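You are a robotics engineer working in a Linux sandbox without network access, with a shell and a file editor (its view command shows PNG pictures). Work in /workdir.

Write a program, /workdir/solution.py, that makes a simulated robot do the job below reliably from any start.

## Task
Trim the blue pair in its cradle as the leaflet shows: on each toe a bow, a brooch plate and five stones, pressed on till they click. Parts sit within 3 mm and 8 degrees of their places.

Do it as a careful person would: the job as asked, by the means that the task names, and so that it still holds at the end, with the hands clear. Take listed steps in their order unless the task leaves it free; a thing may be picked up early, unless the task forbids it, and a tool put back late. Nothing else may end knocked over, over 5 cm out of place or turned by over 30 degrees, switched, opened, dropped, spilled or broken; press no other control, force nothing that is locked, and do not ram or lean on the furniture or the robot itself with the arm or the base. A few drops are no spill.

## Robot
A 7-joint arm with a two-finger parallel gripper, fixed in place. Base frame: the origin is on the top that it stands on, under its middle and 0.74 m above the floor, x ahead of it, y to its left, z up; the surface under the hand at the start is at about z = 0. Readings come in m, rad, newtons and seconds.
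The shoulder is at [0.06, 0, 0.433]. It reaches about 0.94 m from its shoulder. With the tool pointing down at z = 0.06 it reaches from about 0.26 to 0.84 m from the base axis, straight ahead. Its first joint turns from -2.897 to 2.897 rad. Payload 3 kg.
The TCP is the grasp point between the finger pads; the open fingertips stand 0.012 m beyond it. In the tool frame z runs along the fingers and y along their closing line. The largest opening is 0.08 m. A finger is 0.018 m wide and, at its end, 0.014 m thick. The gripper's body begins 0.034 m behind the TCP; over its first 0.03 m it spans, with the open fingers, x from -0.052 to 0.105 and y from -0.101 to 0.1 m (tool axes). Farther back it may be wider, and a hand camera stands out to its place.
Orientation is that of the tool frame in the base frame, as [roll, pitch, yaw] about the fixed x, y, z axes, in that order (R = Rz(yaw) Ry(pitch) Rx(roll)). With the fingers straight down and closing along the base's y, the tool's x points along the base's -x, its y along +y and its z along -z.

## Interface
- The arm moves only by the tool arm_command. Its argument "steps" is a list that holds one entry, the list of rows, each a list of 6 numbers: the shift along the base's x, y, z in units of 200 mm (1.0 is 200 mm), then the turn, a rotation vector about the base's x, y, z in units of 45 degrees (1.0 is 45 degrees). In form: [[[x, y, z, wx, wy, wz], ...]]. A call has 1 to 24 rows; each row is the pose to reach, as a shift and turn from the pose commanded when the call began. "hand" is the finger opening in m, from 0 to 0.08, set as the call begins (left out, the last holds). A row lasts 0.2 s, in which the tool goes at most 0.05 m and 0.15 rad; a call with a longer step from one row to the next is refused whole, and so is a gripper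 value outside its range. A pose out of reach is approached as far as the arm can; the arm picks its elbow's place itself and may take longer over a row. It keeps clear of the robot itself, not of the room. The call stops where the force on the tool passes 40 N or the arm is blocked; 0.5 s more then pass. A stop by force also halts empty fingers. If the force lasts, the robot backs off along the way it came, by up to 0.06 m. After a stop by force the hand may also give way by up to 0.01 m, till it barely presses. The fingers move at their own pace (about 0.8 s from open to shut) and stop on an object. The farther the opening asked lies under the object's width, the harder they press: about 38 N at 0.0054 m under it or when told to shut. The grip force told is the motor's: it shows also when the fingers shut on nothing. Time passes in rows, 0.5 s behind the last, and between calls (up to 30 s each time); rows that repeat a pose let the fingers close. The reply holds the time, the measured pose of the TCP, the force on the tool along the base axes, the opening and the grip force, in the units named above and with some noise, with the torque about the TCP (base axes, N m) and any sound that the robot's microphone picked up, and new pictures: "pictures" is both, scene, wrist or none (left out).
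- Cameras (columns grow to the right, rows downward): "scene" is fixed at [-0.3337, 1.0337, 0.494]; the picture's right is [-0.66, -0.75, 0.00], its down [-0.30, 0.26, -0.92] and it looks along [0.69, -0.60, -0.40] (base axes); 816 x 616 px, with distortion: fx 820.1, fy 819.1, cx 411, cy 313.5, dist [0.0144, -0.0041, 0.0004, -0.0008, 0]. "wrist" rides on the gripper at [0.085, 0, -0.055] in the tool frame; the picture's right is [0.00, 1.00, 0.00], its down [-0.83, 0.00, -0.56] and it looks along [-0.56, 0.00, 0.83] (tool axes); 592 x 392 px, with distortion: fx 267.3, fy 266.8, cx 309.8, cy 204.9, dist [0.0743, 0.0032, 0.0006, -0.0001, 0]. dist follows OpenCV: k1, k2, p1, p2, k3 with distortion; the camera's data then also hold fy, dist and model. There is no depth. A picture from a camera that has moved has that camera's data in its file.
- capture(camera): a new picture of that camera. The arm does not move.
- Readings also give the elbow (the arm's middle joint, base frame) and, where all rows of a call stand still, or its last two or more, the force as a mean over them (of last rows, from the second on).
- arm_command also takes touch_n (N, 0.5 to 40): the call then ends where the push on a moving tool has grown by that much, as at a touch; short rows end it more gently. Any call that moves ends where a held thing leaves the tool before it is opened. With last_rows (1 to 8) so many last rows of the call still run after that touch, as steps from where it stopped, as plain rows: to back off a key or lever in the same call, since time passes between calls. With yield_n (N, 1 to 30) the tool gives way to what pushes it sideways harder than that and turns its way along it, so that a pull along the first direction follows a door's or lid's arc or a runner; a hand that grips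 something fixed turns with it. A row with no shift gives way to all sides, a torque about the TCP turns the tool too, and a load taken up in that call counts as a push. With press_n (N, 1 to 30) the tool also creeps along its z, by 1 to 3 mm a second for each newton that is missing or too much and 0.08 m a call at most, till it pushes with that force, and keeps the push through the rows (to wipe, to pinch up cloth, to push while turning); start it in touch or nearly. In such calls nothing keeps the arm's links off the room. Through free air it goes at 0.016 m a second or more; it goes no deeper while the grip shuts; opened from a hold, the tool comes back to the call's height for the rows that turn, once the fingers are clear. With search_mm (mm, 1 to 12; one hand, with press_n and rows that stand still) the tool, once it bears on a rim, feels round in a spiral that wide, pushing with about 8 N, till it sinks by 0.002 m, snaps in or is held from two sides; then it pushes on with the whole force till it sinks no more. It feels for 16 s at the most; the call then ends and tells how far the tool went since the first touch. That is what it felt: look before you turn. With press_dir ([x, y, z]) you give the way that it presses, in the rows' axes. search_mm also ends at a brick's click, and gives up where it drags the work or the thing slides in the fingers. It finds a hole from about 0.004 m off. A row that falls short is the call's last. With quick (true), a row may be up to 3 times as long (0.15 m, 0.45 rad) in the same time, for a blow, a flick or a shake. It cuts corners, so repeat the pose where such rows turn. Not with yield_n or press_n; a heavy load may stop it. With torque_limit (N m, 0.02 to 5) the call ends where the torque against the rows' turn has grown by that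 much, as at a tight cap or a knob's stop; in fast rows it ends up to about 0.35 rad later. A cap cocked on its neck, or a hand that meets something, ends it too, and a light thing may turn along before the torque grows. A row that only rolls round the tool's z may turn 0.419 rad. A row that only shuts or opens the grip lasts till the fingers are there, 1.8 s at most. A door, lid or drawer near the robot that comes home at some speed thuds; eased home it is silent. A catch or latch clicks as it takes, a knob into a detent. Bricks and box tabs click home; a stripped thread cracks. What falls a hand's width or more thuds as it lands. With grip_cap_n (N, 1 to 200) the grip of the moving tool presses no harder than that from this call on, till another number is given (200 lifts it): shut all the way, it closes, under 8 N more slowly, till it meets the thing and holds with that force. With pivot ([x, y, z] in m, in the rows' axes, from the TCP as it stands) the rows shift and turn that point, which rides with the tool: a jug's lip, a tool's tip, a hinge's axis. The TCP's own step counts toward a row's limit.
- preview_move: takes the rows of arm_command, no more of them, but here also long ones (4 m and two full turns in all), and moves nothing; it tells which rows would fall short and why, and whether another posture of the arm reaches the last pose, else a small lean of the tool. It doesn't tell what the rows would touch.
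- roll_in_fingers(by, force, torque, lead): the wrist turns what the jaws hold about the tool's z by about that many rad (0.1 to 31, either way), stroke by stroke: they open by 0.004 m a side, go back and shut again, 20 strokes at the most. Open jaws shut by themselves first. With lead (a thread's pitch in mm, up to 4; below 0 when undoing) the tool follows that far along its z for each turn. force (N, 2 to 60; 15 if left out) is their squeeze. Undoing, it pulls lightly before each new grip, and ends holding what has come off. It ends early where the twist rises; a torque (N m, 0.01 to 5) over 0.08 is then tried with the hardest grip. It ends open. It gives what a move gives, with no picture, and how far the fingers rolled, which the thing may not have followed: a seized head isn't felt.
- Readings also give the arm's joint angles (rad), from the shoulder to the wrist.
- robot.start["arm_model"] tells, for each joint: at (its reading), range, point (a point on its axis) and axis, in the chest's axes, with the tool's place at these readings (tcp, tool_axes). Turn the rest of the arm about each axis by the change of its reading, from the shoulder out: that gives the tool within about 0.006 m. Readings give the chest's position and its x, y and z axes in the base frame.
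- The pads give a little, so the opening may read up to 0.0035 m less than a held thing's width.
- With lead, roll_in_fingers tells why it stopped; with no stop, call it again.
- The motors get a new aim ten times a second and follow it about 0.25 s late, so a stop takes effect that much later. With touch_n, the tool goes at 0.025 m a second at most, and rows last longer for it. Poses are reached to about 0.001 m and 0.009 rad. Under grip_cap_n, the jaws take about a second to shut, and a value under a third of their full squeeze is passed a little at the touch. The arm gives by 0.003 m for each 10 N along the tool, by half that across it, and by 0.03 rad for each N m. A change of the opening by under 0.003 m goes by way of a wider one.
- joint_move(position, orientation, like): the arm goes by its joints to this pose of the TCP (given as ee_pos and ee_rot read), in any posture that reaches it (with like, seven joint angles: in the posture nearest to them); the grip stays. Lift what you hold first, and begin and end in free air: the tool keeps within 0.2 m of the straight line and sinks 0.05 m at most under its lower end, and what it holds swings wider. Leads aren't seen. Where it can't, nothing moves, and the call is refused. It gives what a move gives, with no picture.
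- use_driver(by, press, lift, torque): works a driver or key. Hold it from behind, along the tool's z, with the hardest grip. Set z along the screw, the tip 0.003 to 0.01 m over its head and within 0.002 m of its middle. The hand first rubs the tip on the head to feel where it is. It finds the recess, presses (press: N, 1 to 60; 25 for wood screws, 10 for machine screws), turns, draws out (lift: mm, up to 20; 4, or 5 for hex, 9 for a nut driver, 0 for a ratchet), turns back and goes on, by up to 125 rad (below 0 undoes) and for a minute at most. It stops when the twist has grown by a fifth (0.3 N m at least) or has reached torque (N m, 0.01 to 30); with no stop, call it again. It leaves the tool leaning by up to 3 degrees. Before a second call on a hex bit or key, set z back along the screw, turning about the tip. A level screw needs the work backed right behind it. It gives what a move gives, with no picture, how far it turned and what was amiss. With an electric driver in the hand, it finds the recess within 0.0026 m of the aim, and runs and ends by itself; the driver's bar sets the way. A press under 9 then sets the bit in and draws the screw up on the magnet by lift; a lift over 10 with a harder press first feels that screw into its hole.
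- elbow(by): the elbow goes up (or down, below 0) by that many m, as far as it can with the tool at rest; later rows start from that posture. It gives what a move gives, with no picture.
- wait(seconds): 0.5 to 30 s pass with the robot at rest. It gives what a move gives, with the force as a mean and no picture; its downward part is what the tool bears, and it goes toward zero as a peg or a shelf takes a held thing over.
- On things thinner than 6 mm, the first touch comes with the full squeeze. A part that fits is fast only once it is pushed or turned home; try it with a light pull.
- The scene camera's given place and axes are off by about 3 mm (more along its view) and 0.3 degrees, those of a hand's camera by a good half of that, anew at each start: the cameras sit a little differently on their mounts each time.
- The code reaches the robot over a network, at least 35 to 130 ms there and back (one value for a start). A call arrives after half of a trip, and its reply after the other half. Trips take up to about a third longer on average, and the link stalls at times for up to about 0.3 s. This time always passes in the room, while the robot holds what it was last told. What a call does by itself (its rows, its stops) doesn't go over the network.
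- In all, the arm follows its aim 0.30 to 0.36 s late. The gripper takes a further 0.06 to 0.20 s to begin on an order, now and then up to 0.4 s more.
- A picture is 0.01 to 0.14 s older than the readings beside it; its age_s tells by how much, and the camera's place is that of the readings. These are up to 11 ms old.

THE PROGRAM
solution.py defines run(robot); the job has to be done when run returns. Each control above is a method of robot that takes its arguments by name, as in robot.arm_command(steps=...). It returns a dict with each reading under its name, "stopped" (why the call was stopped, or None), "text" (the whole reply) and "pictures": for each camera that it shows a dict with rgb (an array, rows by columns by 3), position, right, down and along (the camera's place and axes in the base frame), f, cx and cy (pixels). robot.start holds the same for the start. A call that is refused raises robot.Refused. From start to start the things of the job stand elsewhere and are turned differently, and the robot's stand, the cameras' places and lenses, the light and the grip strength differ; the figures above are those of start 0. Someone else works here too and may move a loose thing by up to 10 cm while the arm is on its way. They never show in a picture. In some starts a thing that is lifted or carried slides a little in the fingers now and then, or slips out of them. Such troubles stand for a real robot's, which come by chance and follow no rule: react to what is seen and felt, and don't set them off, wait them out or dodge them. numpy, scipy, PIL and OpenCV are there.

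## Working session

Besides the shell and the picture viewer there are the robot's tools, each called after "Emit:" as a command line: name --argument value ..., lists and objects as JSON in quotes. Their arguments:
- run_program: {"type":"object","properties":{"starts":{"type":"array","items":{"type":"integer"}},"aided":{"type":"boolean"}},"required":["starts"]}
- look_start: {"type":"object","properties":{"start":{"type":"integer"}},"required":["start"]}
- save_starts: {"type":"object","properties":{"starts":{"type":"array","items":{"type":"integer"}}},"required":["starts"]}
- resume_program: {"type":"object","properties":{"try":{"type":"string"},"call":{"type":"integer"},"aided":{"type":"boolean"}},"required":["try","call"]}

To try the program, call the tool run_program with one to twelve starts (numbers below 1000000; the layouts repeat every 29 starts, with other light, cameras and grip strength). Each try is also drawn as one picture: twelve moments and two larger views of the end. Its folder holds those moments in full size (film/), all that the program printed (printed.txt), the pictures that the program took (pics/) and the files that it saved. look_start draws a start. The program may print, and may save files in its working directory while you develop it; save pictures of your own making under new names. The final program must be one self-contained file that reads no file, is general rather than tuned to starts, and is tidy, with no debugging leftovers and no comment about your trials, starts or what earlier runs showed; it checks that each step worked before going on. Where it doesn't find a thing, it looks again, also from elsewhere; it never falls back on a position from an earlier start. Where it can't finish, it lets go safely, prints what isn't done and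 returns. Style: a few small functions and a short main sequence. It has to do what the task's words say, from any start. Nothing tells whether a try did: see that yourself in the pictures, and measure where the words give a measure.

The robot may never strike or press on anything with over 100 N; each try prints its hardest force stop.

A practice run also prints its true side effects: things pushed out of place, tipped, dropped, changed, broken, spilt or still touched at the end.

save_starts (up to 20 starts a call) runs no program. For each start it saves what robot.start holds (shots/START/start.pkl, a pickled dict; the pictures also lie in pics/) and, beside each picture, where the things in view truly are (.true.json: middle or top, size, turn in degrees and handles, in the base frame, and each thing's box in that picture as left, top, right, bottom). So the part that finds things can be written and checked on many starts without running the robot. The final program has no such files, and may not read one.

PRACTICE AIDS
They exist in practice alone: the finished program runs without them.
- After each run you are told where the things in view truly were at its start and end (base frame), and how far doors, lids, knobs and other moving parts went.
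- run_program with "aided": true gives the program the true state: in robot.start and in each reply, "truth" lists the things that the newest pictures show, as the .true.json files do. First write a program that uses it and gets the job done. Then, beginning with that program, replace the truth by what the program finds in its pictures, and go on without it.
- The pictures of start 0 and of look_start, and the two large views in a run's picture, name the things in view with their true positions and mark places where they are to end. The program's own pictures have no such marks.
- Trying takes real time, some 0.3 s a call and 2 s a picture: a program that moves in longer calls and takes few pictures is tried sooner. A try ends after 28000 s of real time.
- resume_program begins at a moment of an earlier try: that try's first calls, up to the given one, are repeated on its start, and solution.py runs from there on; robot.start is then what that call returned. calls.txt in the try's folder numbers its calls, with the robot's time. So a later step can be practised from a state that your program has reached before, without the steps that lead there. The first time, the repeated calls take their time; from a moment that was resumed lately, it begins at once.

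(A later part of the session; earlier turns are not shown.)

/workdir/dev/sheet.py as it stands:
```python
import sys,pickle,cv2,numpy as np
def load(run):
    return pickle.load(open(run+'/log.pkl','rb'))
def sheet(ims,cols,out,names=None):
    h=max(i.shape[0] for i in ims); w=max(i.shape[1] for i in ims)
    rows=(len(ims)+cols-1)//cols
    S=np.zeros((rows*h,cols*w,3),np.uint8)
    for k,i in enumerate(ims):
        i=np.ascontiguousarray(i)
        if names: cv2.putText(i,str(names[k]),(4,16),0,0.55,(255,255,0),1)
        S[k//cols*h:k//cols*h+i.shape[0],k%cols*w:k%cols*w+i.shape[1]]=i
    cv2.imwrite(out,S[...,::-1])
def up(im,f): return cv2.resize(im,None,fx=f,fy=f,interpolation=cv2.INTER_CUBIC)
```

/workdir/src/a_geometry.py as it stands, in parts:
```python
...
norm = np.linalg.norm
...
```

Emit:
run_program --starts '[59,88,90,91,92,93,95,97,98,99,100]' --aided true

```text
start 59: the program ran to its end; ended at 1268 s after 486 calls; force stops 0; side effects: none; picture: runs/031_start59/film.png
truly, at the start (base frame, m): shoe cradle middle [0.341, 0.278, 0.027], turned 87.0 degrees; blue left shoe middle [0.362, -0.172, 0.063], turned -76.0 degrees; blue right shoe middle [0.524, 0.03, 0.06], turned -97.0 degrees; white bow middle [0.23, 0.58, 0.024], turned -90.0 degrees; gold brooch plate middle [0.373, 0.58, 0.025], turned -90.0 degrees; white bow middle [0.298, 0.58, 0.024], turned -90.0 degrees; gold brooch plate middle [0.447, 0.58, 0.025], turned -90.0 degrees; pink stone middle [0.472, 0.446, 0.015], turned -56.0 degrees; pink stone middle [0.438, 0.675, 0.015], turned 102.0 degrees; pink stone middle [0.267, 0.425, 0.015], turned -57.0 degrees; pink stone middle [0.193, 0.421, 0.015], turned -161.0 degrees; green centre stone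 middle [0.135, 0.415, 0.009], turned -86.0 degrees; pink stone middle [0.288, 0.661, 0.015], turned 36.0 degrees; pink stone middle [0.176, 0.31, 0.015], turned -101.0 degrees; pink stone middle [0.508, 0.429, 0.015], turned -75.0 degrees; pink stone middle [0.345, 0.654, 0.015], turned 118.0 degrees
truly, at the end (base frame, m): shoe cradle middle [0.341, 0.278, 0.027], turned 87.0 degrees; blue left shoe middle [0.343, 0.332, 0.081], turned -93.0 degrees; blue right shoe middle [0.338, 0.223, 0.081], turned -93.0 degrees; white bow middle [0.394, 0.22, 0.075], turned -93.0 degrees; gold brooch plate middle [0.4, 0.328, 0.077], turned -4.0 degrees; white bow middle [0.4, 0.328, 0.075], turned -93.0 degrees; gold brooch plate middle [0.394, 0.22, 0.082], turned -93.0 degrees; pink stone middle [0.472, 0.446, 0.015], turned -56.0 degrees; pink stone middle [0.438, 0.675, 0.015], turned 102.0 degrees; pink stone middle [0.267, 0.425, 0.015], turned -57.0 degrees; pink stone middle [0.193, 0.421, 0.015], turned -161.0 degrees; green centre stone middle [0.135, 0.415, 0.009], turned -86.0 degrees; pink stone middle [0.288, 0.661, 0.015], turned 36.0 degrees; pink stone middle [0.206, 0.476, 0.015], turned -55.0 degrees; pink stone middle [0.508, 0.429, 0.015], turned -75.0 degrees; pink stone middle [0.345, 0.654, 0.015], turned 118.0 degrees
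Both shoes are trimmed.
cpu 692 calls 487

start 88: the program ran to its end; ended at 522 s after 228 calls; force stops 0; side effects: none; picture: runs/031_start88/film.png
truly, at the start (base frame, m): shoe cradle middle [0.341, 0.278, 0.027], turned 87.0 degrees; blue left shoe middle [0.362, -0.172, 0.063], turned -76.0 degrees; blue right shoe middle [0.524, 0.03, 0.06], turned -97.0 degrees; white bow middle [0.23, 0.58, 0.024], turned -90.0 degrees; gold brooch plate middle [0.373, 0.58, 0.025], turned -90.0 degrees; white bow middle [0.298, 0.58, 0.024], turned -90.0 degrees; gold brooch plate middle [0.447, 0.58, 0.025], turned -90.0 degrees; pink stone middle [0.472, 0.446, 0.015], turned -56.0 degrees; pink stone middle [0.438, 0.675, 0.015], turned 102.0 degrees; pink stone middle [0.267, 0.425, 0.015], turned -57.0 degrees; pink stone middle [0.193, 0.421, 0.015], turned -161.0 degrees; green centre stone middle [0.135, 0.415, 0.009], turned -86.0 degrees; pink stone middle [0.288, 0.661, 0.015], turned 36.0 degrees; pink stone middle [0.176, 0.31, 0.015], turned -101.0 degrees; pink stone middle [0.508, 0.429, 0.015], turned -75.0 degrees; pink stone middle [0.345, 0.654, 0.015], turned 118.0 degrees
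truly, at the end (base frame, m): shoe cradle middle [0.341, 0.278, 0.027], turned 87.0 degrees; blue left shoe middle [0.345, 0.334, 0.081], turned -94.0 degrees; blue right shoe middle [0.34, 0.223, 0.081], turned -93.0 degrees; white bow middle [0.402, 0.33, 0.075], turned -94.0 degrees; gold brooch plate middle [0.402, 0.33, 0.082], turned -4.0 degrees; white bow middle [0.396, 0.22, 0.075], turned -93.0 degrees; gold brooch plate middle [0.396, 0.22, 0.082], turned -3.0 degrees; pink stone middle [0.472, 0.446, 0.015], turned -56.0 degrees; pink stone middle [0.438, 0.675, 0.015], turned 102.0 degrees; pink stone middle [0.267, 0.425, 0.015], turned -57.0 degrees; pink stone middle [0.193, 0.421, 0.015], turned -161.0 degrees; green centre stone middle [0.135, 0.415, 0.009], turned -86.0 degrees; pink stone middle [0.288, 0.661, 0.015], turned 36.0 degrees; pink stone middle [0.205, 0.476, 0.015], turned -71.0 degrees; pink stone middle [0.508, 0.429, 0.015], turned -75.0 degrees; pink stone middle [0.345, 0.654, 0.015], turned 118.0 degrees
Both shoes are trimmed.
cpu 222 calls 229

start 90: the program ran to its end; ended at 667 s after 308 calls; force stops 0; side effects: none; picture: runs/031_start90/film.png
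truly, at the start (base frame, m): shoe cradle middle [0.395, -0.001, 0.027], turned -171.0 degrees; blue left shoe middle [0.424, -0.347, 0.063], turned -79.0 degrees; blue right shoe middle [0.369, -0.2, 0.063], turned 90.0 degrees; white bow middle [0.23, 0.38, 0.024], turned -90.0 degrees; gold brooch plate middle [0.373, 0.38, 0.025], turned -90.0 degrees; white bow middle [0.298, 0.38, 0.024], turned -90.0 degrees; gold brooch plate middle [0.447, 0.38, 0.025], turned -90.0 degrees; pink stone middle [0.318, 0.477, 0.015], turned 79.0 degrees; pink stone middle [0.311, 0.25, 0.015], turned -147.0 degrees; pink stone middle [0.407, 0.246, 0.015], turned -77.0 degrees; pink stone middle [0.405, 0.197, 0.015], turned 73.0 degrees; green centre stone middle [0.173, 0.322, 0.018], turned 80.0 degrees; pink stone middle [0.518, 0.291, 0.015], turned 48.0 degrees; pink stone middle [0.229, 0.323, 0.015], turned -17.0 degrees; pink stone middle [0.225, 0.217, 0.015], turned -16.0 degrees; pink stone middle [0.451, 0.445, 0.015], turned 162.0 degrees
truly, at the end (base frame, m): shoe cradle middle [0.395, -0.001, 0.027], turned -171.0 degrees; blue left shoe middle [0.339, -0.008, 0.081], turned 10.0 degrees; blue right shoe middle [0.45, 0.01, 0.081], turned 9.0 degrees; white bow middle [0.441, 0.065, 0.075], turned -171.0 degrees; gold brooch plate middle [0.441, 0.065, 0.082], turned -81.0 degrees; white bow middle [0.33, 0.047, 0.075], turned -170.0 degrees; gold brooch plate middle [0.33, 0.048, 0.077], turned 10.0 degrees; pink stone middle [0.318, 0.477, 0.015], turned 79.0 degrees; pink stone middle [0.311, 0.25, 0.015], turned -147.0 degrees; pink stone middle [0.407, 0.246, 0.015], turned -77.0 degrees; pink stone middle [0.405, 0.197, 0.015], turned 73.0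 degrees; green centre stone middle [0.173, 0.322, 0.018], turned 80.0 degrees; pink stone middle [0.518, 0.291, 0.015], turned 48.0 degrees; pink stone middle [0.229, 0.323, 0.015], turned -17.0 degrees; pink stone middle [0.225, 0.217, 0.015], turned -16.0 degrees; pink stone middle [0.451, 0.445, 0.015], turned 162.0 degrees
Both shoes are trimmed.
cpu 223 calls 309

start 91: the program ran to its end; ended at 522 s after 201 calls; force stops 0; side effects: none; picture: runs/031_start91/film.png
truly, at the start (base frame, m): shoe cradle middle [0.202, -0.372, 0.027], turned -82.0 degrees; blue left shoe middle [-0.115, -0.368, 0.063], turned 0.0 degrees; blue right shoe middle [0.0, -0.368, 0.063], turned 0.0 degrees; white bow middle [0.58, -0.23, 0.024], turned -180.0 degrees; gold brooch plate middle [0.58, -0.373, 0.025], turned 180.0 degrees; white bow middle [0.58, -0.298, 0.024], turned -180.0 degrees; gold brooch plate middle [0.58, -0.447, 0.025], turned 180.0 degrees; pink stone middle [0.642, -0.519, 0.015], turned 88.0 degrees; pink stone middle [0.507, -0.216, 0.015], turned 44.0 degrees; pink stone middle [0.664, -0.483, 0.015], turned -147.0 degrees; pink stone middle [0.398, -0.337, 0.015], turned 92.0 degrees; green centre stone middle [0.646, -0.264, 0.018], turned -25.0 degrees; pink stone middle [0.165, -0.206, 0.015], turned 84.0 degrees; pink stone middle [0.427, -0.335, 0.015], turned -31.0 degrees; pink stone middle [0.367, -0.464, 0.015], turned -62.0 degrees; pink stone middle [0.525, -0.174, 0.015], turned -151.0 degrees
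truly, at the end (base frame, m): shoe cradle middle [0.202, -0.372, 0.027], turned -83.0 degrees; blue left shoe middle [0.209, -0.428, 0.081], turned 98.0 degrees; blue right shoe middle [0.195, -0.317, 0.081], turned 97.0 degrees; white bow middle [0.215, -0.518, 0.012], turned 156.0 degrees; gold brooch plate middle [0.58, -0.373, 0.025], turned -180.0 degrees; white bow middle [0.58, -0.298, 0.024], turned 180.0 degrees; gold brooch plate middle [0.58, -0.447, 0.025], turned 180.0 degrees; pink stone middle [0.642, -0.519, 0.015], turned 88.0 degrees; pink stone middle [0.507, -0.216, 0.015], turned 44.0 degrees; pink stone middle [0.664, -0.483, 0.015], turned -147.0 degrees; pink stone middle [0.398, -0.337, 0.015], turned 92.0 degrees; green centre stone middle [0.646, -0.264, 0.018], turned -25.0 degrees; pink stone middle [0.165, -0.206, 0.015], turned 84.0 degrees; pink stone middle [0.427, -0.335, 0.015], turned -31.0 degrees; pink stone middle [0.367, -0.464, 0.015], turned -62.0 degrees; pink stone middle [0.525, -0.174, 0.015], turned -151.0 degrees
Not done: bow on the left shoe, bow on the right shoe, brooch plate on
cpu 291 calls 202

start 92: the program ran to its end; ended at 750 s after 309 calls; force stops 0; side effects: none; picture: runs/031_start92/film.png
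truly, at the start (base frame, m): shoe cradle middle [0.375, 0.27, 0.027], turned -90.0 degrees; blue left shoe middle [0.369, -0.065, 0.063], turned 90.0 degrees; blue right shoe middle [0.368, 0.05, 0.063], turned 90.0 degrees; white bow middle [0.23, 0.63, 0.024], turned -90.0 degrees; gold brooch plate middle [0.373, 0.63, 0.025], turned -90.0 degrees; white bow middle [0.298, 0.63, 0.024], turned -90.0 degrees; gold brooch plate middle [0.447, 0.63, 0.025], turned -90.0 degrees; pink stone middle [0.452, 0.448, 0.015], turned 97.0 degrees; pink stone middle [0.253, 0.447, 0.015], turned -151.0 degrees; pink stone middle [0.405, 0.439, 0.015], turned 178.0 degrees; pink stone middle [0.356, 0.716, 0.015], turned -53.0 degrees; green centre stone middle [0.175, 0.444, 0.018], turned -161.0 degrees; pink stone middle [0.5, 0.408, 0.015], turned 24.0 degrees; pink stone middle [0.444, 0.543, 0.015], turned -42.0 degrees; pink stone middle [0.304, 0.693, 0.015], turned -83.0 degrees; pink stone middle [0.172, 0.589, 0.015], turned 55.0 degrees
truly, at the end (base frame, m): shoe cradle middle [0.375, 0.27, 0.027], turned -90.0 degrees; blue left shoe middle [0.375, 0.216, 0.081], turned 90.0 degrees; blue right shoe middle [0.373, 0.325, 0.081], turned 90.0 degrees; white bow middle [0.319, 0.215, 0.075], turned -90.0 degrees; gold brooch plate middle [0.318, 0.216, 0.082], turned 90.0 degrees; white bow middle [0.317, 0.325, 0.075], turned -90.0 degrees; gold brooch plate middle [0.317, 0.325, 0.082], turned -180.0 degrees; pink stone middle [0.452, 0.448, 0.015], turned 97.0 degrees; pink stone middle [0.253, 0.447, 0.015], turned -151.0 degrees; pink stone middle [0.405, 0.439, 0.015], turned 178.0 degrees; pink stone middle [0.356, 0.716, 0.015], turned -53.0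 degrees; green centre stone middle [0.175, 0.444, 0.018], turned -161.0 degrees; pink stone middle [0.204, 0.489, 0.015], turned 83.0 degrees; pink stone middle [0.444, 0.543, 0.015], turned -42.0 degrees; pink stone middle [0.304, 0.693, 0.015], turned -83.0 degrees; pink stone middle [0.172, 0.589, 0.015], turned 55.0 degrees
Both shoes are trimmed.
cpu 283 calls 310

start 93: the program ran to its end; ended at 670 s after 301 calls; force stops 0; side effects: none; picture: runs/031_start93/film.png
truly, at the start (base frame, m): shoe cradle middle [0.421, -0.11, 0.027], turned -135.0 degrees; blue left shoe middle [0.179, -0.342, 0.063], turned 45.0 degrees; blue right shoe middle [0.26, -0.261, 0.063], turned 45.0 degrees; white bow middle [0.573, 0.247, 0.024], turned -135.0 degrees; gold brooch plate middle [0.674, 0.146, 0.025], turned -135.0 degrees; white bow middle [0.621, 0.199, 0.024], turned -135.0 degrees; gold brooch plate middle [0.726, 0.094, 0.025], turned -135.0 degrees; pink stone middle [0.476, 0.032, 0.015], turned 60.0 degrees; pink stone middle [0.332, 0.1, 0.015], turned 174.0 degrees; pink stone middle [0.455, 0.064, 0.015], turned -52.0 degrees; pink stone middle [0.529, 0.182, 0.015], turned 130.0 degrees; green centre stone middle [0.457, 0.168, 0.018], turned -134.0 degrees; pink stone middle [0.808, 0.11, 0.015], turned -53.0 degrees; pink stone middle [0.588, -0.066, 0.015], turned 123.0 degrees; pink stone middle [0.378, 0.104, 0.015], turned 165.0 degrees; pink stone middle [0.427, 0.148, 0.015], turned 85.0 degrees
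truly, at the end (base frame, m): shoe cradle middle [0.421, -0.11, 0.027], turned -135.0 degrees; blue left shoe middle [0.381, -0.15, 0.081], turned 45.0 degrees; blue right shoe middle [0.461, -0.07, 0.081], turned 45.0 degrees; white bow middle [0.342, -0.11, 0.075], turned -135.0 degrees; gold brooch plate middle [0.342, -0.111, 0.082], turned -135.0 degrees; white bow middle [0.422, -0.03, 0.075], turned -135.0 degrees; gold brooch plate middle [0.422, -0.03, 0.082], turned -45.0 degrees; pink stone middle [0.476, 0.032, 0.015], turned 60.0 degrees; pink stone middle [0.332, 0.1, 0.015], turned 174.0 degrees; pink stone middle [0.455, 0.064, 0.015], turned -52.0 degrees; pink stone middle [0.529, 0.182, 0.015], turned 130.0 degrees; green centre stone middle [0.457, 0.168, 0.018], turned -134.0 degrees; pink stone middle [0.808, 0.11, 0.015], turned -53.0 degrees; pink stone middle [0.588, -0.066, 0.015], turned 123.0 degrees; pink stone middle [0.515, 0.107, 0.015], turned 150.0 degrees; pink stone middle [0.427, 0.148, 0.015], turned 85.0 degrees
Both shoes are trimmed.
cpu 263 calls 302

start 95: the program ran to its end; ended at 1126 s after 435 calls; force stops 0; side effects: none; picture: runs/031_start95/film.png
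truly, at the start (base frame, m): shoe cradle middle [0.413, 0.186, 0.027], turned 179.0 degrees; blue left shoe middle [0.449, -0.15, 0.063], turned -88.0 degrees; blue right shoe middle [0.365, -0.037, 0.063], turned 95.0 degrees; white bow middle [0.23, 0.58, 0.024], turned -90.0 degrees; gold brooch plate middle [0.373, 0.58, 0.025], turned -90.0 degrees; white bow middle [0.298, 0.58, 0.024], turned -90.0 degrees; gold brooch plate middle [0.447, 0.58, 0.025], turned -90.0 degrees; pink stone middle [0.441, 0.419, 0.015], turned -51.0 degrees; pink stone middle [0.48, 0.441, 0.015], turned -17.0 degrees; pink stone middle [0.144, 0.456, 0.006], turned -44.0 degrees; pink stone middle [0.305, 0.639, 0.015], turned 7.0 degrees; green centre stone middle [0.206, 0.643, 0.018], turned -17.0 degrees; pink stone middle [0.199, 0.469, 0.015], turned 2.0 degrees; pink stone middle [0.311, 0.364, 0.015], turned 21.0 degrees; pink stone middle [0.228, 0.207, 0.015], turned 109.0 degrees; pink stone middle [0.23, 0.368, 0.015], turned -118.0 degrees
truly, at the end (base frame, m): shoe cradle middle [0.413, 0.186, 0.027], turned 179.0 degrees; blue left shoe middle [0.358, 0.19, 0.081], turned 0.0 degrees; blue right shoe middle [0.47, 0.187, 0.081], turned -1.0 degrees; white bow middle [0.358, 0.247, 0.075], turned -2.0 degrees; gold brooch plate middle [0.362, 0.198, 0.043], turned 89.0 degrees; white bow middle [0.472, 0.244, 0.075], turned 179.0 degrees; gold brooch plate middle [0.357, 0.246, 0.082], turned 177.0 degrees; pink stone middle [0.441, 0.419, 0.015], turned -51.0 degrees; pink stone middle [0.48, 0.441, 0.015], turned -18.0 degrees; pink stone middle [0.144, 0.456, 0.006], turned -44.0 degrees; pink stone middle [0.305, 0.639, 0.015], turned 7.0 degrees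; green centre stone middle [0.206, 0.643, 0.018], turned -17.0 degrees; pink stone middle [0.199, 0.469, 0.015], turned 2.0 degrees; pink stone middle [0.311, 0.364, 0.015], turned 22.0 degrees; pink stone middle [0.228, 0.207, 0.015], turned 108.0 degrees; pink stone middle [0.23, 0.368, 0.015], turned -118.0 degrees
Not done: brooch plate on the right shoe
cpu 620 calls 436

start 97: the program ran to its end; ended at 590 s after 259 calls; force stops 0; side effects: none; picture: runs/031_start97/film.png
truly, at the start (base frame, m): shoe cradle middle [0.375, 0.22, 0.027], turned -90.0 degrees; blue left shoe middle [0.43, -0.136, 0.063], turned 92.0 degrees; blue right shoe middle [0.368, 0.0, 0.063], turned 90.0 degrees; white bow middle [0.23, 0.58, 0.024], turned -90.0 degrees; gold brooch plate middle [0.373, 0.58, 0.025], turned -90.0 degrees; white bow middle [0.298, 0.58, 0.024], turned -90.0 degrees; gold brooch plate middle [0.447, 0.58, 0.025], turned -90.0 degrees; pink stone middle [0.263, 0.434, 0.015], turned 78.0 degrees; pink stone middle [0.214, 0.655, 0.015], turned -84.0 degrees; pink stone middle [0.458, 0.41, 0.015], turned -97.0 degrees; pink stone middle [0.468, 0.506, 0.015], turned -35.0 degrees; green centre stone middle [0.508, 0.552, 0.018], turned -109.0 degrees; pink stone middle [0.095, 0.551, 0.006], turned -32.0 degrees; pink stone middle [0.411, 0.51, 0.015], turned -29.0 degrees; pink stone middle [0.247, 0.376, 0.015], turned -101.0 degrees; pink stone middle [0.397, 0.674, 0.015], turned 140.0 degrees
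truly, at the end (base frame, m): shoe cradle middle [0.375, 0.22, 0.027], turned -90.0 degrees; blue left shoe middle [0.374, 0.165, 0.081], turned 90.0 degrees; blue right shoe middle [0.374, 0.277, 0.081], turned 90.0 degrees; white bow middle [0.318, 0.165, 0.075], turned -90.0 degrees; gold brooch plate middle [0.318, 0.165, 0.082], turned 0.0 degrees; white bow middle [0.318, 0.278, 0.075], turned -89.0 degrees; gold brooch plate middle [0.318, 0.277, 0.082], turned 1.0 degrees; pink stone middle [0.263, 0.434, 0.015], turned 78.0 degrees; pink stone middle [0.214, 0.655, 0.015], turned -84.0 degrees; pink stone middle [0.458, 0.41, 0.015], turned -97.0 degrees; pink stone middle [0.468, 0.506, 0.015], turned -35.0 degrees; green centre stone middle [0.508, 0.552, 0.018], turned -109.0 degrees; pink stone middle [0.095, 0.551, 0.006], turned -32.0 degrees; pink stone middle [0.411, 0.51, 0.015], turned -29.0 degrees; pink stone middle [0.247, 0.376, 0.015], turned -101.0 degrees; pink stone middle [0.397, 0.674, 0.015], turned 140.0 degrees
Both shoes are trimmed.
cpu 202 calls 260

start 98: the program ran to its end; ended at 726 s after 279 calls; force stops 0; side effects: none; picture: runs/031_start98/film.png
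truly, at the start (base frame, m): shoe cradle middle [0.375, 0.22, 0.027], turned -90.0 degrees; blue left shoe middle [0.35, -0.172, 0.063], turned -78.0 degrees; blue right shoe middle [0.368, 0.0, 0.063], turned 90.0 degrees; white bow middle [0.23, 0.58, 0.024], turned -90.0 degrees; gold brooch plate middle [0.373, 0.58, 0.025], turned -90.0 degrees; white bow middle [0.298, 0.58, 0.024], turned -90.0 degrees; gold brooch plate middle [0.447, 0.58, 0.025], turned -90.0 degrees; pink stone middle [0.32, 0.463, 0.015], turned -58.0 degrees; pink stone middle [0.197, 0.385, 0.015], turned 135.0 degrees; pink stone middle [0.257, 0.38, 0.015], turned 106.0 degrees; pink stone middle [0.399, 0.457, 0.015], turned -139.0 degrees; green centre stone middle [0.379, 0.07, 0.018], turned -109.0 degrees; pink stone middle [0.447, 0.378, 0.015], turned -54.0 degrees; pink stone middle [0.455, 0.426, 0.015], turned 28.0 degrees; pink stone middle [-0.005, 0.374, 0.006], turned 93.0 degrees; pink stone middle [0.397, 0.394, 0.015], turned -111.0 degrees
truly, at the end (base frame, m): shoe cradle middle [0.375, 0.22, 0.027], turned -90.0 degrees; blue left shoe middle [0.373, 0.164, 0.081], turned 90.0 degrees; blue right shoe middle [0.374, 0.276, 0.081], turned 90.0 degrees; white bow middle [0.317, 0.164, 0.075], turned -90.0 degrees; gold brooch plate middle [0.373, 0.58, 0.025], turned -90.0 degrees; white bow middle [0.312, 0.307, 0.056], turned -78.0 degrees; gold brooch plate middle [0.447, 0.58, 0.025], turned -90.0 degrees; pink stone middle [0.32, 0.463, 0.015], turned -58.0 degrees; pink stone middle [0.197, 0.385, 0.015], turned 135.0 degrees; pink stone middle [0.257, 0.38, 0.015], turned 106.0 degrees; pink stone middle [0.399, 0.457, 0.015], turned -139.0 degrees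; green centre stone middle [0.379, 0.07, 0.018], turned -109.0 degrees; pink stone middle [0.447, 0.378, 0.015], turned -54.0 degrees; pink stone middle [0.455, 0.426, 0.015], turned 28.0 degrees; pink stone middle [-0.005, 0.374, 0.006], turned 93.0 degrees; pink stone middle [0.397, 0.394, 0.015], turned -111.0 degrees
Not done: bow on the right shoe, brooch plate on the left shoe, brooch
cpu 379 calls 280

start 99: the program ran to its end; ended at 844 s after 308 calls; force stops 0; side effects: none; picture: runs/031_start99/film.png
truly, at the start (base frame, m): shoe cradle middle [0.342, 0.226, 0.027], turned -98.0 degrees; blue left shoe middle [0.392, -0.163, 0.063], turned 84.0 degrees; blue right shoe middle [0.391, -0.023, 0.063], turned -92.0 degrees; white bow middle [0.23, 0.58, 0.024], turned -90.0 degrees; gold brooch plate middle [0.373, 0.58, 0.025], turned -90.0 degrees; white bow middle [0.298, 0.58, 0.024], turned -90.0 degrees; gold brooch plate middle [0.447, 0.58, 0.025], turned -90.0 degrees; pink stone middle [0.025, 0.387, 0.006], turned 27.0 degrees; pink stone middle [0.388, 0.656, 0.015], turned 33.0 degrees; pink stone middle [0.186, 0.633, 0.015], turned -29.0 degrees; pink stone middle [0.507, 0.596, 0.015], turned 145.0 degrees; green centre stone middle [0.205, 0.503, 0.018], turned -159.0 degrees; pink stone middle [0.476, 0.673, 0.015], turned 71.0 degrees; pink stone middle [0.22, 0.443, 0.015], turned -164.0 degrees; pink stone middle [0.444, 0.465, 0.015], turned 163.0 degrees; pink stone middle [0.466, 0.413, 0.015], turned -3.0 degrees
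truly, at the end (base frame, m): shoe cradle middle [0.342, 0.226, 0.027], turned -98.0 degrees; blue left shoe middle [0.334, 0.169, 0.081], turned 82.0 degrees; blue right shoe middle [0.349, 0.281, 0.081], turned 81.0 degrees; white bow middle [0.277, 0.223, 0.05], turned -96.0 degrees; gold brooch plate middle [0.373, 0.58, 0.025], turned -90.0 degrees; white bow middle [0.278, 0.178, 0.076], turned -98.0 degrees; gold brooch plate middle [0.447, 0.58, 0.025], turned -90.0 degrees; pink stone middle [0.025, 0.387, 0.006], turned 27.0 degrees; pink stone middle [0.388, 0.656, 0.015], turned 33.0 degrees; pink stone middle [0.186, 0.633, 0.015], turned -29.0 degrees; pink stone middle [0.507, 0.596, 0.015], turned 145.0 degrees; green centre stone middle [0.205, 0.503, 0.018], turned -159.0 degrees; pink stone middle [0.476, 0.673, 0.015], turned 71.0 degrees; pink stone middle [0.22, 0.443, 0.015], turned -164.0 degrees; pink stone middle [0.444, 0.465, 0.015], turned 163.0 degrees; pink stone middle [0.466, 0.413, 0.015], turned -3.0 degrees
Not done: bow on the right shoe, brooch plate on the left shoe, brooch
cpu 445 calls 309

start 100: the program ran to its end; ended at 1066 s after 390 calls; force stops 1, the hardest at 40 N; side effects: none; picture: runs/031_start100/film.png
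truly, at the start (base frame, m): shoe cradle middle [0.375, 0.22, 0.027], turned -90.0 degrees; blue left shoe middle [0.378, -0.165, 0.063], turned 95.0 degrees; blue right shoe middle [0.368, 0.0, 0.063], turned 90.0 degrees; white bow middle [0.23, 0.58, 0.024], turned -90.0 degrees; gold brooch plate middle [0.373, 0.58, 0.025], turned -90.0 degrees; white bow middle [0.298, 0.58, 0.024], turned -90.0 degrees; gold brooch plate middle [0.447, 0.58, 0.025], turned -90.0 degrees; pink stone middle [0.339, 0.456, 0.015], turned -64.0 degrees; pink stone middle [0.126, 0.438, 0.007], turned -90.0 degrees; pink stone middle [0.437, 0.68, 0.015], turned 134.0 degrees; pink stone middle [0.225, 0.647, 0.015], turned -15.0 degrees; green centre stone middle [0.344, 0.375, 0.018], turned -66.0 degrees; pink stone middle [0.171, 0.547, 0.015], turned 9.0 degrees; pink stone middle [0.453, 0.43, 0.015], turned 74.0 degrees; pink stone middle [0.494, 0.378, 0.015], turned -178.0 degrees; pink stone middle [0.211, 0.192, 0.015], turned 42.0 degrees
truly, at the end (base frame, m): shoe cradle middle [0.375, 0.22, 0.027], turned -90.0 degrees; blue left shoe middle [0.374, 0.164, 0.081], turned 90.0 degrees; blue right shoe middle [0.373, 0.277, 0.081], turned 91.0 degrees; white bow middle [0.313, 0.233, 0.052], turned -75.0 degrees; gold brooch plate middle [0.373, 0.58, 0.025], turned -90.0 degrees; white bow middle [0.317, 0.163, 0.075], turned -90.0 degrees; gold brooch plate middle [0.447, 0.58, 0.025], turned -90.0 degrees; pink stone middle [0.339, 0.456, 0.015], turned -64.0 degrees; pink stone middle [0.126, 0.438, 0.007], turned -90.0 degrees; pink stone middle [0.437, 0.68, 0.015], turned 134.0 degrees; pink stone middle [0.225, 0.647, 0.015], turned -15.0 degrees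; green centre stone middle [0.344, 0.375, 0.018], turned -66.0 degrees; pink stone middle [0.171, 0.547, 0.015], turned 9.0 degrees; pink stone middle [0.453, 0.43, 0.015], turned 74.0 degrees; pink stone middle [0.494, 0.378, 0.015], turned -178.0 degrees; pink stone middle [0.289, 0.411, 0.015], turned 117.0 degrees
Not done: bow on the right shoe, brooch plate on the left shoe, brooch
cpu 577 calls 391
```

```bash
cd /workdir; for d in runs/0[12]*_start* runs/03*_start*; do [ -f $d/out.txt ] || continue; grep -v " fit " $d/out.txt | awk -v d=${d#runs/} '/DROP/{dr=1} /\] locate /{ if(w){print d, "  ->", $0; w=0} loc=$0 } /\] pick /{dr=0} /SETBACK.*slipped out/{ if(!dr){print d, loc; print d, $0; w=1} }' ; done | cut -c1-130 | head -70
```

```text
030_start86 
030_start86 [34 131] SETBACK in set_down the pink stone has slipped out
030_start86   -> [51 187] locate ('right shoe', [351.1, -25.7, 9.0, -39.2, 0.0, 0.0]) 
```

```bash
cd /workdir; for s in 91 98 99 100; do echo "=== $s"; grep -v " fit " runs/031_start$s/out.txt | grep -E "DROP|SETBACK|leaning_pose|locate|pick |FAILED|its limit" | tail -14 | cut -c1-130; done
```

```text
=== 91
[107 253] locate ('bow', [215.1, -517.9, 9.0, 66.3, 0.0, 0.0]) 
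[107 253] SETBACK in pick the hand finds no room to grip the bow
[114 271] locate ('bow', [215.3, -518.1, 9.0, 66.3, 0.0, 0.0]) 
[114 271] SETBACK in pick the hand finds no room to grip the bow
[129 315] locate ('bow', [215.0, -518.3, 9.0, 66.3, 0.0, 0.0]) 
[129 315] SETBACK in pick the hand finds no room to grip the bow
[158 391] locate ('bow', [215.1, -518.2, 9.0, 66.4, 0.0, 0.0]) 
[158 391] SETBACK in pick the hand finds no room to grip the bow
[173 443] locate ('bow', [215.2, -518.1, 9.0, 66.3, 0.0, 0.0]) 
[173 443] SETBACK in pick the hand finds no room to grip the bow
[188 493] locate ('bow', [215.2, -518.4, 9.0, 66.4, 0.0, 0.0]) 
[188 493] SETBACK in pick the hand finds no room to grip the bow
[195 512] locate ('bow', [215.2, -518.1, 9.0, 66.2, 0.0, 0.0]) 
[195 512] SETBACK in pick the hand finds no room to grip the bow
=== 98
[149 346] leaning_pose ('bow', [312.4, 304.0, 55.2, 11.2, 0.3, -46.3], 46, 0.85) (6s)
[149 346] locate ('bow', [312.4, 304.0, 55.2, 11.2, 0.3, -46.3]) (8s)
[154 362] SETBACK in pick the fingers did not close on the bow
[175 425] leaning_pose ('bow', [312.3, 304.1, 54.9, 11.3, 0.3, -46.5], 46, 0.76) (7s)
[175 425] locate ('bow', [312.3, 304.1, 54.9, 11.3, 0.3, -46.5]) (9s)
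[183 445] SETBACK in pick the fingers did not close on the bow
[218 537] leaning_pose ('bow', [312.6, 303.8, 54.7, 11.9, -0.0, -46.0], 46, 0.77) (6s)
[218 537] locate ('bow', [312.6, 303.8, 54.7, 11.9, -0.0, -46.0]) (8s)
[225 555] SETBACK in pick the fingers did not close on the bow
[246 622] leaning_pose ('bow', [312.6, 304.1, 54.9, 11.9, -0.2, -46.3], 46, 0.75) (6s)
[246 622] locate ('bow', [312.6, 304.1, 54.9, 11.9, -0.2, -46.3]) (9s)
[252 640] SETBACK in pick the fingers did not close on the bow
[273 709] leaning_pose ('bow', [451.6, -254.4, 18.1, 80.3, -69.0, 8.9], 69, 0.55) (5s)
[273 709] SETBACK in locate no bow was found
=== 99
[184 422] leaning_pose ('bow', [410.3, 106.4, 35.4, 77.1, -84.6, 4.2], 85, 0.42) (7s)
[184 422] SETBACK in locate no bow was found
[206 499] leaning_pose ('bow', [424.3, -262.9, 6.8, 124.1, -51.9, -28.9], 57, 0.6) (4s)
[206 499] locate ('bow', [424.3, -262.9, 6.8, 124.1, -51.9, -28.9]) (5s)
[206 499] SETBACK in pick the hand finds no room to grip the bow
[227 575] leaning_pose ('bow', [451.1, -259.6, 12.5, 81.3, -56.5, 7.7], 57, 0.53) (5s)
[227 575] SETBACK in locate no bow was found
[261 672] leaning_pose ('bow', [251.3, 593.7, 29.1, 96.2, -71.9, -6.1], 72, 0.41) (6s)
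[261 672] SETBACK in locate no bow was found
[281 750] leaning_pose ('bow', [315.0, 593.4, 29.5, 99.1, -74.5, -9.1], 75, 0.42) (5s)
[281 750] SETBACK in locate no bow was found
[302 826] leaning_pose ('bow', [417.7, -268.0, -3.9, 88.4, -60.6, 1.4], 61, 0.79) (6s)
[302 826] locate ('bow', [417.7, -268.0, -3.9, 88.4, -60.6, 1.4]) (8s)
[302 826] SETBACK in pick the hand finds no room to grip the bow
=== 100
[285 723] locate ('bow', [313.3, 235.8, 50.8, 10.7, -6.0, 36.0]) (8s)
[285 723] SETBACK in pick the hand finds no room to grip the bow
[306 798] leaning_pose ('bow', [313.3, 235.6, 50.5, 10.6, -6.2, 36.0], 36, 0.94) (6s)
[306 798] locate ('bow', [313.3, 235.6, 50.5, 10.6, -6.2, 36.0]) (8s)
[306 798] SETBACK in pick the hand finds no room to grip the bow
[341 900] leaning_pose ('bow', [313.3, 235.5, 50.7, 10.8, -5.9, 36.0], 36, 0.87) (7s)
[341 900] locate ('bow', [313.3, 235.5, 50.7, 10.8, -5.9, 36.0]) (9s)
[341 900] SETBACK in pick the hand finds no room to grip the bow
[362 976] leaning_pose ('bow', [313.4, 235.7, 50.6, 10.8, -6.0, 36.0], 36, 0.89) (6s)
[362 976] locate ('bow', [313.4, 235.7, 50.6, 10.8, -6.0, 36.0]) (8s)
[362 976] SETBACK in pick the hand finds no room to grip the bow
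[383 1047] leaning_pose ('bow', [313.3, 235.6, 51.0, 10.7, -6.1, 36.1], 37, 0.93) (6s)
[383 1047] locate ('bow', [313.3, 235.6, 51.0, 10.7, -6.1, 36.1]) (8s)
[383 1047] SETBACK in pick the hand finds no room to grip the bow
```

```bash
cd /workdir; cat > /tmp/p7.py <<'E'
import glob,re,pickle,numpy as np
for f in sorted(glob.glob('/workdir/runs/0*_start*/out.txt')):
    L=[l for l in open(f).read().split('\n') if ' fit ' not in l]; dr=False; loc=''; pick=''
    for i,l in enumerate(L):
        if 'DROP' in l: dr=True
        if re.search(r'\] locate ',l): loc=l
        if re.search(r'\] pick ',l): dr=False; pick=l
        if 'slipped out' in l and 'SETBACK' in l and not dr:
            nxt=next((x for x in L[i:] if re.search(r'\] locate ',x)),''); seat=next((x for x in L[i:] if re.search(r'\] seat ',x)),'')
            g=lambda s:(re.search(r'\[(-?[\d.]+), (-?[\d.]+), (-?[\d.]+)',s) or [0,0,0,0])
            p=lambda s:[round(float(g(s)[k])) for k in (1,2,3)]
            print(f[14:25],l[:70].replace('SETBACK','').replace('has slipped out',''),'from',p(loc),'to',p(nxt),'site',p(seat))
E
python3 /tmp/p7.py
```

```text
030_start86 [34 131]  in set_down the pink stone  from [0, 0, 0] to [351, -26, 9] site [561, 112, 27]
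```

```bash
cd /workdir; grep -l "slipped out" runs/0*_start*/out.txt | tr '\n' ' '; grep -v " fit " runs/029_start58/out.txt | grep -E "SETBACK|DROP" | cut -c1-140; cat runs/029_start58/solution.py | tail -30 | head -20
```

```text
runs/026_start0/out.txt runs/026_start10/out.txt runs/026_start12/out.txt runs/026_start14/out.txt runs/026_start18/out.txt runs/026_start2/out.txt runs/026_start20/out.txt runs/026_start23/out.txt runs/026_start32/out.txt runs/026_start34/out.txt runs/030_start59/out.txt runs/030_start61/out.txt runs/030_start63/out.txt runs/030_start65/out.txt runs/030_start67/out.txt runs/030_start69/out.txt runs/030_start71/out.txt runs/030_start73/out.txt runs/030_start79/out.txt runs/030_start84/out.txt runs/030_start86/out.txt runs/031_start100/out.txt runs/031_start59/out.txt runs/031_start88/out.txt runs/031_start90/out.txt runs/031_start91/out.txt runs/031_start92/out.txt runs/031_start93/out.txt runs/031_start95/out.txt runs/031_start97/out.txt runs/031_start98/out.txt runs/031_start99/out.txt [112 257] SETBACK in seat the arm was stopped: stopped in row 7: the held thing left the tool; the commanded pose is now the measured one
[158 367] SETBACK in seat the arm was stopped: stopped in row 18: the held thing left the tool; the commanded pose is now the measured one
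[288 646] SETBACK in locate no pink stone was found
        return r
    globals()[name] = g
def _things(b, *a): return '; '.join(f'{t.kind.name[:5]} {np.round(t.place[:3,3]).astype(int).tolist()} {heading(t.place):.0f} s{t.score:.2f}' for t in b.things[1:] if t.parent is None and t.score > 0.36)
_depth = [0]
_fit = fit
def fit(shape, place, views, slack, *a, **k):
    r = _fit(shape, place, views, slack, *a, **k); who = _sys._getframe(1).f_code.co_name
    _tap.log[-1][1].setdefault('fits', []).append((who, shape.astype(np.float32), place, r[0], r[1], views[-1].eye))
    if who not in ('sightings', 'examine_small'): _say('   fit', who, _six(inv(place) @ r[0]), f'q{r[1]:.2f}')
    return r
_trace('take_stock', lambda r, b, v: _things(b))
_trace('calibrate', lambda r, b: _six(b.arm.mount))
_trace('sightings', lambda r, *a: [(t.kind.name[:5], np.round(t.middle, 1).tolist(), round(tilt(t.place)), round(float(t.score), 2)) for t in r])
_trace('locate', lambda r, b, k: (k.name, _six(r.place)))
_trace('pick', lambda r, b, p, s=None: (_six(inv(p.local)), 'w', round(b.arm.width, 1), 'polar', np.round(b.arm.polar(b.arm.place)).tolist(), 'grip', b.arm.reply['grip_force']))
_trace('check_load', lambda r, a: ('SLID', _six(inv(a.load.local))) if r else None)
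for _n in ('verify_shoe', 'verify_trimming'): _trace(_n, lambda r, b, p, s: 'FAILED' if r is None else _six(inv(s.host.part.place) @ r))
_trace('set_down', lambda r, b: _six(b.arm.place))
_trace('seat', lambda r, b, s: (_six(s), 'hand', _six(b.arm.place), 'twist', round(b.arm.wrist)))
_trace('do_step', lambda r, b, s, a: 'DONE %d %s' % (sum(x.part is not None for x in s), b.things and [x.name for x in s if x.part][-1]))
```

```bash
cd /workdir; sed -i "s/if 'slipped out' in l and 'SETBACK' in l and not dr/if 'left the tool' in l and 'SETBACK' in l and not dr/; s/l\[:70\]/loc[loc.find('(')+1:][:12],l[:l.find(']')+1],re.search(r'row \\\\d+',l).group(0),pick[:pick.find(']')+1],''/" /tmp/p7.py; python3 /tmp/p7.py; ls -d runs/0[12]*_start* | wc -l
```

```text
016_start30 'right shoe' [61 147] row 5 [34 89]  from [578, 20, 4] to [580, 22, 2] site [395, 219, 27]
016_start30 'right shoe' [83 199] row 5 [34 89]  from [580, 22, 2] to [582, 26, 2] site [395, 219, 27]
017_start30 'bow', [482. [151 345] row 7 [148 335]  from [482, -196, 9] to [418, 98, 9] site [0, 0, 0]
017_start33 'pink stone' [220 522] row 13 [218 517]  from [398, -337, 9] to [366, -362, 9] site [161, -423, 81]
017_start33 'pink stone' [313 749] row 2 [310 740]  from [525, -174, 9] to [407, -357, 9] site [163, -445, 81]
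017_start34 'right shoe' [138 359] row 9 [136 354]  from [452, -77, 9] to [478, -69, 9] site [0, 0, 0]
021_start42 'left shoe', [58 172] row 9 [56 169]  from [321, -170, 9] to [338, -118, 9] site [0, 0, 0]
023_start34  [36 135] row 19 [33 124]  from [0, 0, 0] to [312, 50, 9] site [317, 326, 27]
023_start34 'brooch plat [173 395] row 5 [152 359]  from [446, 630, 21] to [438, 631, 21] site [318, 326, 78]
023_start37 'pink stone' [247 498] row 11 [245 495]  from [231, 367, 9] to [442, 418, 9] site [371, 256, 81]
023_start56 'left shoe', [69 163] row 10 [66 160]  from [228, -338, 12] to [282, -242, 9] site [313, -87, 27]
025_start34 'left shoe', [129 350] row 8 [127 347]  from [324, -97, 9] to [334, -69, 9] site [317, 216, 27]
025_start37 'pink stone' [359 699] row 13 [357 695]  from [305, 639, 9] to [429, 458, 9] site [460, 230, 81]
025_start42 'right shoe' [62 166] row 8 [60 164]  from [312, 0, 9] to [323, 33, 9] site [317, 276, 27]
025_start42 'pink stone' [217 459] row 12 [214 455]  from [204, 448, 9] to [300, 385, 9] site [306, 176, 81]
026_start10 'right shoe' [40 127] row 5   from [312, 0, 9] to [311, -4, 9] site [317, 276, 27]
026_start20 'left shoe', [59 158] row 11 [57 155]  from [252, -248, 9] to [360, -150, 9] site [411, -38, 27]
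029_start58 'brooch plat [112 257] row 7 [110 254]  from [373, 680, 21] to [329, 528, 9] site [318, 264, 78]
029_start58 'brooch plat [158 367] row 18 [155 361]  from [447, 680, 21] to [318, 376, 78] site [317, 376, 78]
031_start59 'brooch plat [253 654] row 5 [236 622]  from [373, 580, 21] to [372, 580, 21] site [403, 330, 78]
031_start59 'brooch plat [383 986] row 5 [353 926]  from [447, 580, 21] to [435, 579, 21] site [394, 220, 78]
031_start59 'brooch plat [405 1052] row 7 [403 1050]  from [435, 579, 21] to [449, 558, 18] site [394, 220, 78]
103
```

```bash
cd /workdir; cat > /tmp/p8.py <<'E'
import sys,re; sys.path.insert(0,'/workdir/dev')
from lib import *
for d in sorted(glob.glob('/workdir/runs/03[01]_start*'))+['/workdir/runs/029_start58']:
    L=[l for l in open(d+'/out.txt').read().split('\n') if ' fit ' not in l]
    ev=[(int(l[1:].split()[0]),l) for l in L if 'DROP' in l or ('left the tool' in l and 'SETBACK' in l)]
    if not ev: continue
    log=pickle.load(open(d+'/tap.pkl','rb'))
    for k,l in ev:
        here=1000*np.array(next(log[j][2]['ee_pos'] for j in range(k,0,-1) if 'ee_pos' in log[j][2]))
        kind='plate' if 'brooch' in l else 'bow' if 'bow' in l else 'shoe' if 'shoe' in l else None
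        T=[t for j in range(k+3,min(k+14,len(log))) for t in log[j][2].get('truth',[]) if (kind or 'plate') in t['name']]
        if not T: continue
        t=min(T,key=lambda t:norm(1000*np.array(t['centre'][:2])-here[:2]))
        print(d[-11:],k,'NAT' if not kind else kind,round(here[2]),'->',np.round(1000*np.array(t['centre'])-(*here[:2],0)).astype(int).tolist(),t.get('tilt'))
E
python3 /tmp/p8.py | sort -k3,3 -s | awk '{printf "%s | ", $0; if(NR%2==0)print ""}'; cat dev/exp_flip.py | head -40
```

```text
031_start59 253 NAT 57 -> [-3, 1, 25] 0 | 031_start59 383 NAT 56 -> [-11, 0, 25] 0 | 
031_start59 405 NAT 97 -> [-112, -94, 77] 180 | 029_start58 112 NAT 80 -> [-31, -6, 13] 0 | 
029_start58 158 NAT 104 -> [0, 0, 82] 0 | 030_start59 253 bow 86 -> [8, -12, 12] 0 | 
030_start61 204 bow 123 -> [7, 8, 48] 30 | 030_start61 240 bow 139 -> [-9, 0, 30] 0 | 
030_start63 149 bow 61 -> [2, -16, 12] 0 | 030_start65 100 bow 58 -> [0, -2, 19] 11 | 
030_start65 131 bow 115 -> [1, 0, 83] 31 | 030_start69 141 bow 58 -> [-7, -4, 12] 0 | 
030_start69 164 bow 115 -> [0, 0, 75] 0 | 030_start71 102 bow 125 -> [-4, -32, 44] 32 | 
030_start71 127 bow 83 -> [7, -17, 12] 0 | 030_start73 180 bow 58 -> [-16, -7, 12] 0 | 
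030_start73 206 bow 68 -> [-10, -7, 12] 0 | 030_start79 109 bow 64 -> [0, -2, 12] 0 | 
030_start79 152 bow 115 -> [-1, -1, 75] 0 | 030_start84 115 bow 67 -> [-1, -1, 12] 0 | 
030_start86 133 bow 118 -> [19, -39, 49] 155 | 31_start100 138 bow 124 -> [-45, 14, 23] 162 | 
31_start100 181 bow 130 -> [-8, -3, 52] 144 | 031_start59 101 bow 65 -> [6, -7, 20] 13 | 
031_start90 141 bow 67 -> [6, -9, 14] 3 | 031_start91 90 bow 132 -> [-21, 11, 12] 0 | 
031_start92 99 bow 115 -> [0, -1, 75] 0 | 031_start92 168 bow 64 -> [0, -11, 12] 0 | 
031_start93 86 bow 115 -> [-2, 1, 75] 0 | 031_start93 132 bow 124 -> [4, 2, 25] 22 | 
031_start95 112 bow 110 -> [-7, 56, 12] 180 | 031_start95 148 bow 84 -> [1, 0, 12] 180 | 
031_start97 141 bow 60 -> [0, 1, 12] 0 | 031_start97 164 bow 122 -> [-2, 2, 25] 21 | 
031_start98 126 bow 124 -> [-3, -1, 56] 47 | 031_start99 92 bow 109 -> [0, -1, 30] 0 | 
031_start99 124 bow 122 -> [0, -4, 52] 38 | 030_start59 316 plate 123 -> [8, 33, 19] 151 | 
030_start59 385 plate 120 -> [0, 4, 79] 10 | 030_start61 307 plate 111 -> [-9, 13, 61] 22 | 
030_start63 187 plate 120 -> [10, 18, 23] 32 | 030_start63 228 plate 112 -> [0, -1, 82] 0 | 
030_start69 203 plate 115 -> [-6, -19, 19] 17 | 030_start71 266 plate 57 -> [-3, -9, 13] 0 | 
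030_start71 290 plate 58 -> [-6, -13, 13] 0 | 030_start73 287 plate 58 -> [0, 0, 13] 0 | 
030_start73 312 plate 66 -> [-2, 0, 13] 0 | 030_start79 236 plate 124 -> [-27, -3, 61] 21 | 
030_start79 267 plate 122 -> [-26, -4, 22] 30 | 031_start59 274 plate 69 -> [1, 0, 13] 0 | 
031_start59 301 plate 123 -> [11, 11, 22] 137 | 031_start88 130 plate 113 -> [2, 1, 90] 26 | 
031_start88 164 plate 114 -> [0, 0, 82] 0 | 031_start90 212 plate 58 -> [-2, -2, 13] 0 | 
031_start90 239 plate 121 -> [18, 12, 31] 180 | 031_start92 209 plate 116 -> [-3, 1, 23] 27 | 
031_start92 240 plate 102 -> [-1, -4, 24] 27 | 031_start93 194 plate 100 -> [9, 2, 24] 29 | 
031_start93 229 plate 66 -> [-5, -3, 13] 0 | 031_start95 207 plate 114 -> [-1, -45, 43] 156 | 
031_start95 254 plate 58 -> [-1, -2, 13] 0 | 030_start59 80 shoe 108 -> [25, 6, 68] 12 | 
030_start61 66 shoe 100 -> [-14, 23, 77] 7 | 030_start61 93 shoe 98 -> [-19, 36, 85] 4 | 
030_start61 148 shoe 192 -> [0, 39, 63] 0 | 030_start63 82 shoe 65 -> [-27, 13, 63] 0 | 
030_start67 82 shoe 194 -> [-51, 18, 81] 0 | 030_start69 67 shoe 83 -> [-8, 22, 77] 8 | 
030_start86 85 shoe 65 -> [-20, 23, 63] 0 | 31_start100 87 shoe 65 -> [-30, 2, 63] 0 | 
031_start90 63 shoe 103 -> [-16, 28, 81] 0 | 031_start97 43 shoe 82 -> [-25, 10, 63] 0 | 


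def _run(robot):
    r = robot.capture(camera='wrist'); robot.start = dict(robot.start, pictures=r['pictures'])
    b = Bench(robot)
    b.things += [Thing(MAT, pose(346, 24)), Thing(LEAFLET, pose(549, 214)), Thing(CRADLE, pose(395, 0, 9, -81))]
    _say('start', _six(b.arm.place), b.arm.reply['joint angles'])
    b.withdraw()
    for l in _tap.log[2:]: _say(l[0], l[2].get('ee_pos'), l[2].get('ee_rot'), l[2].get('joint angles'), l[2]['text'][:0])
```

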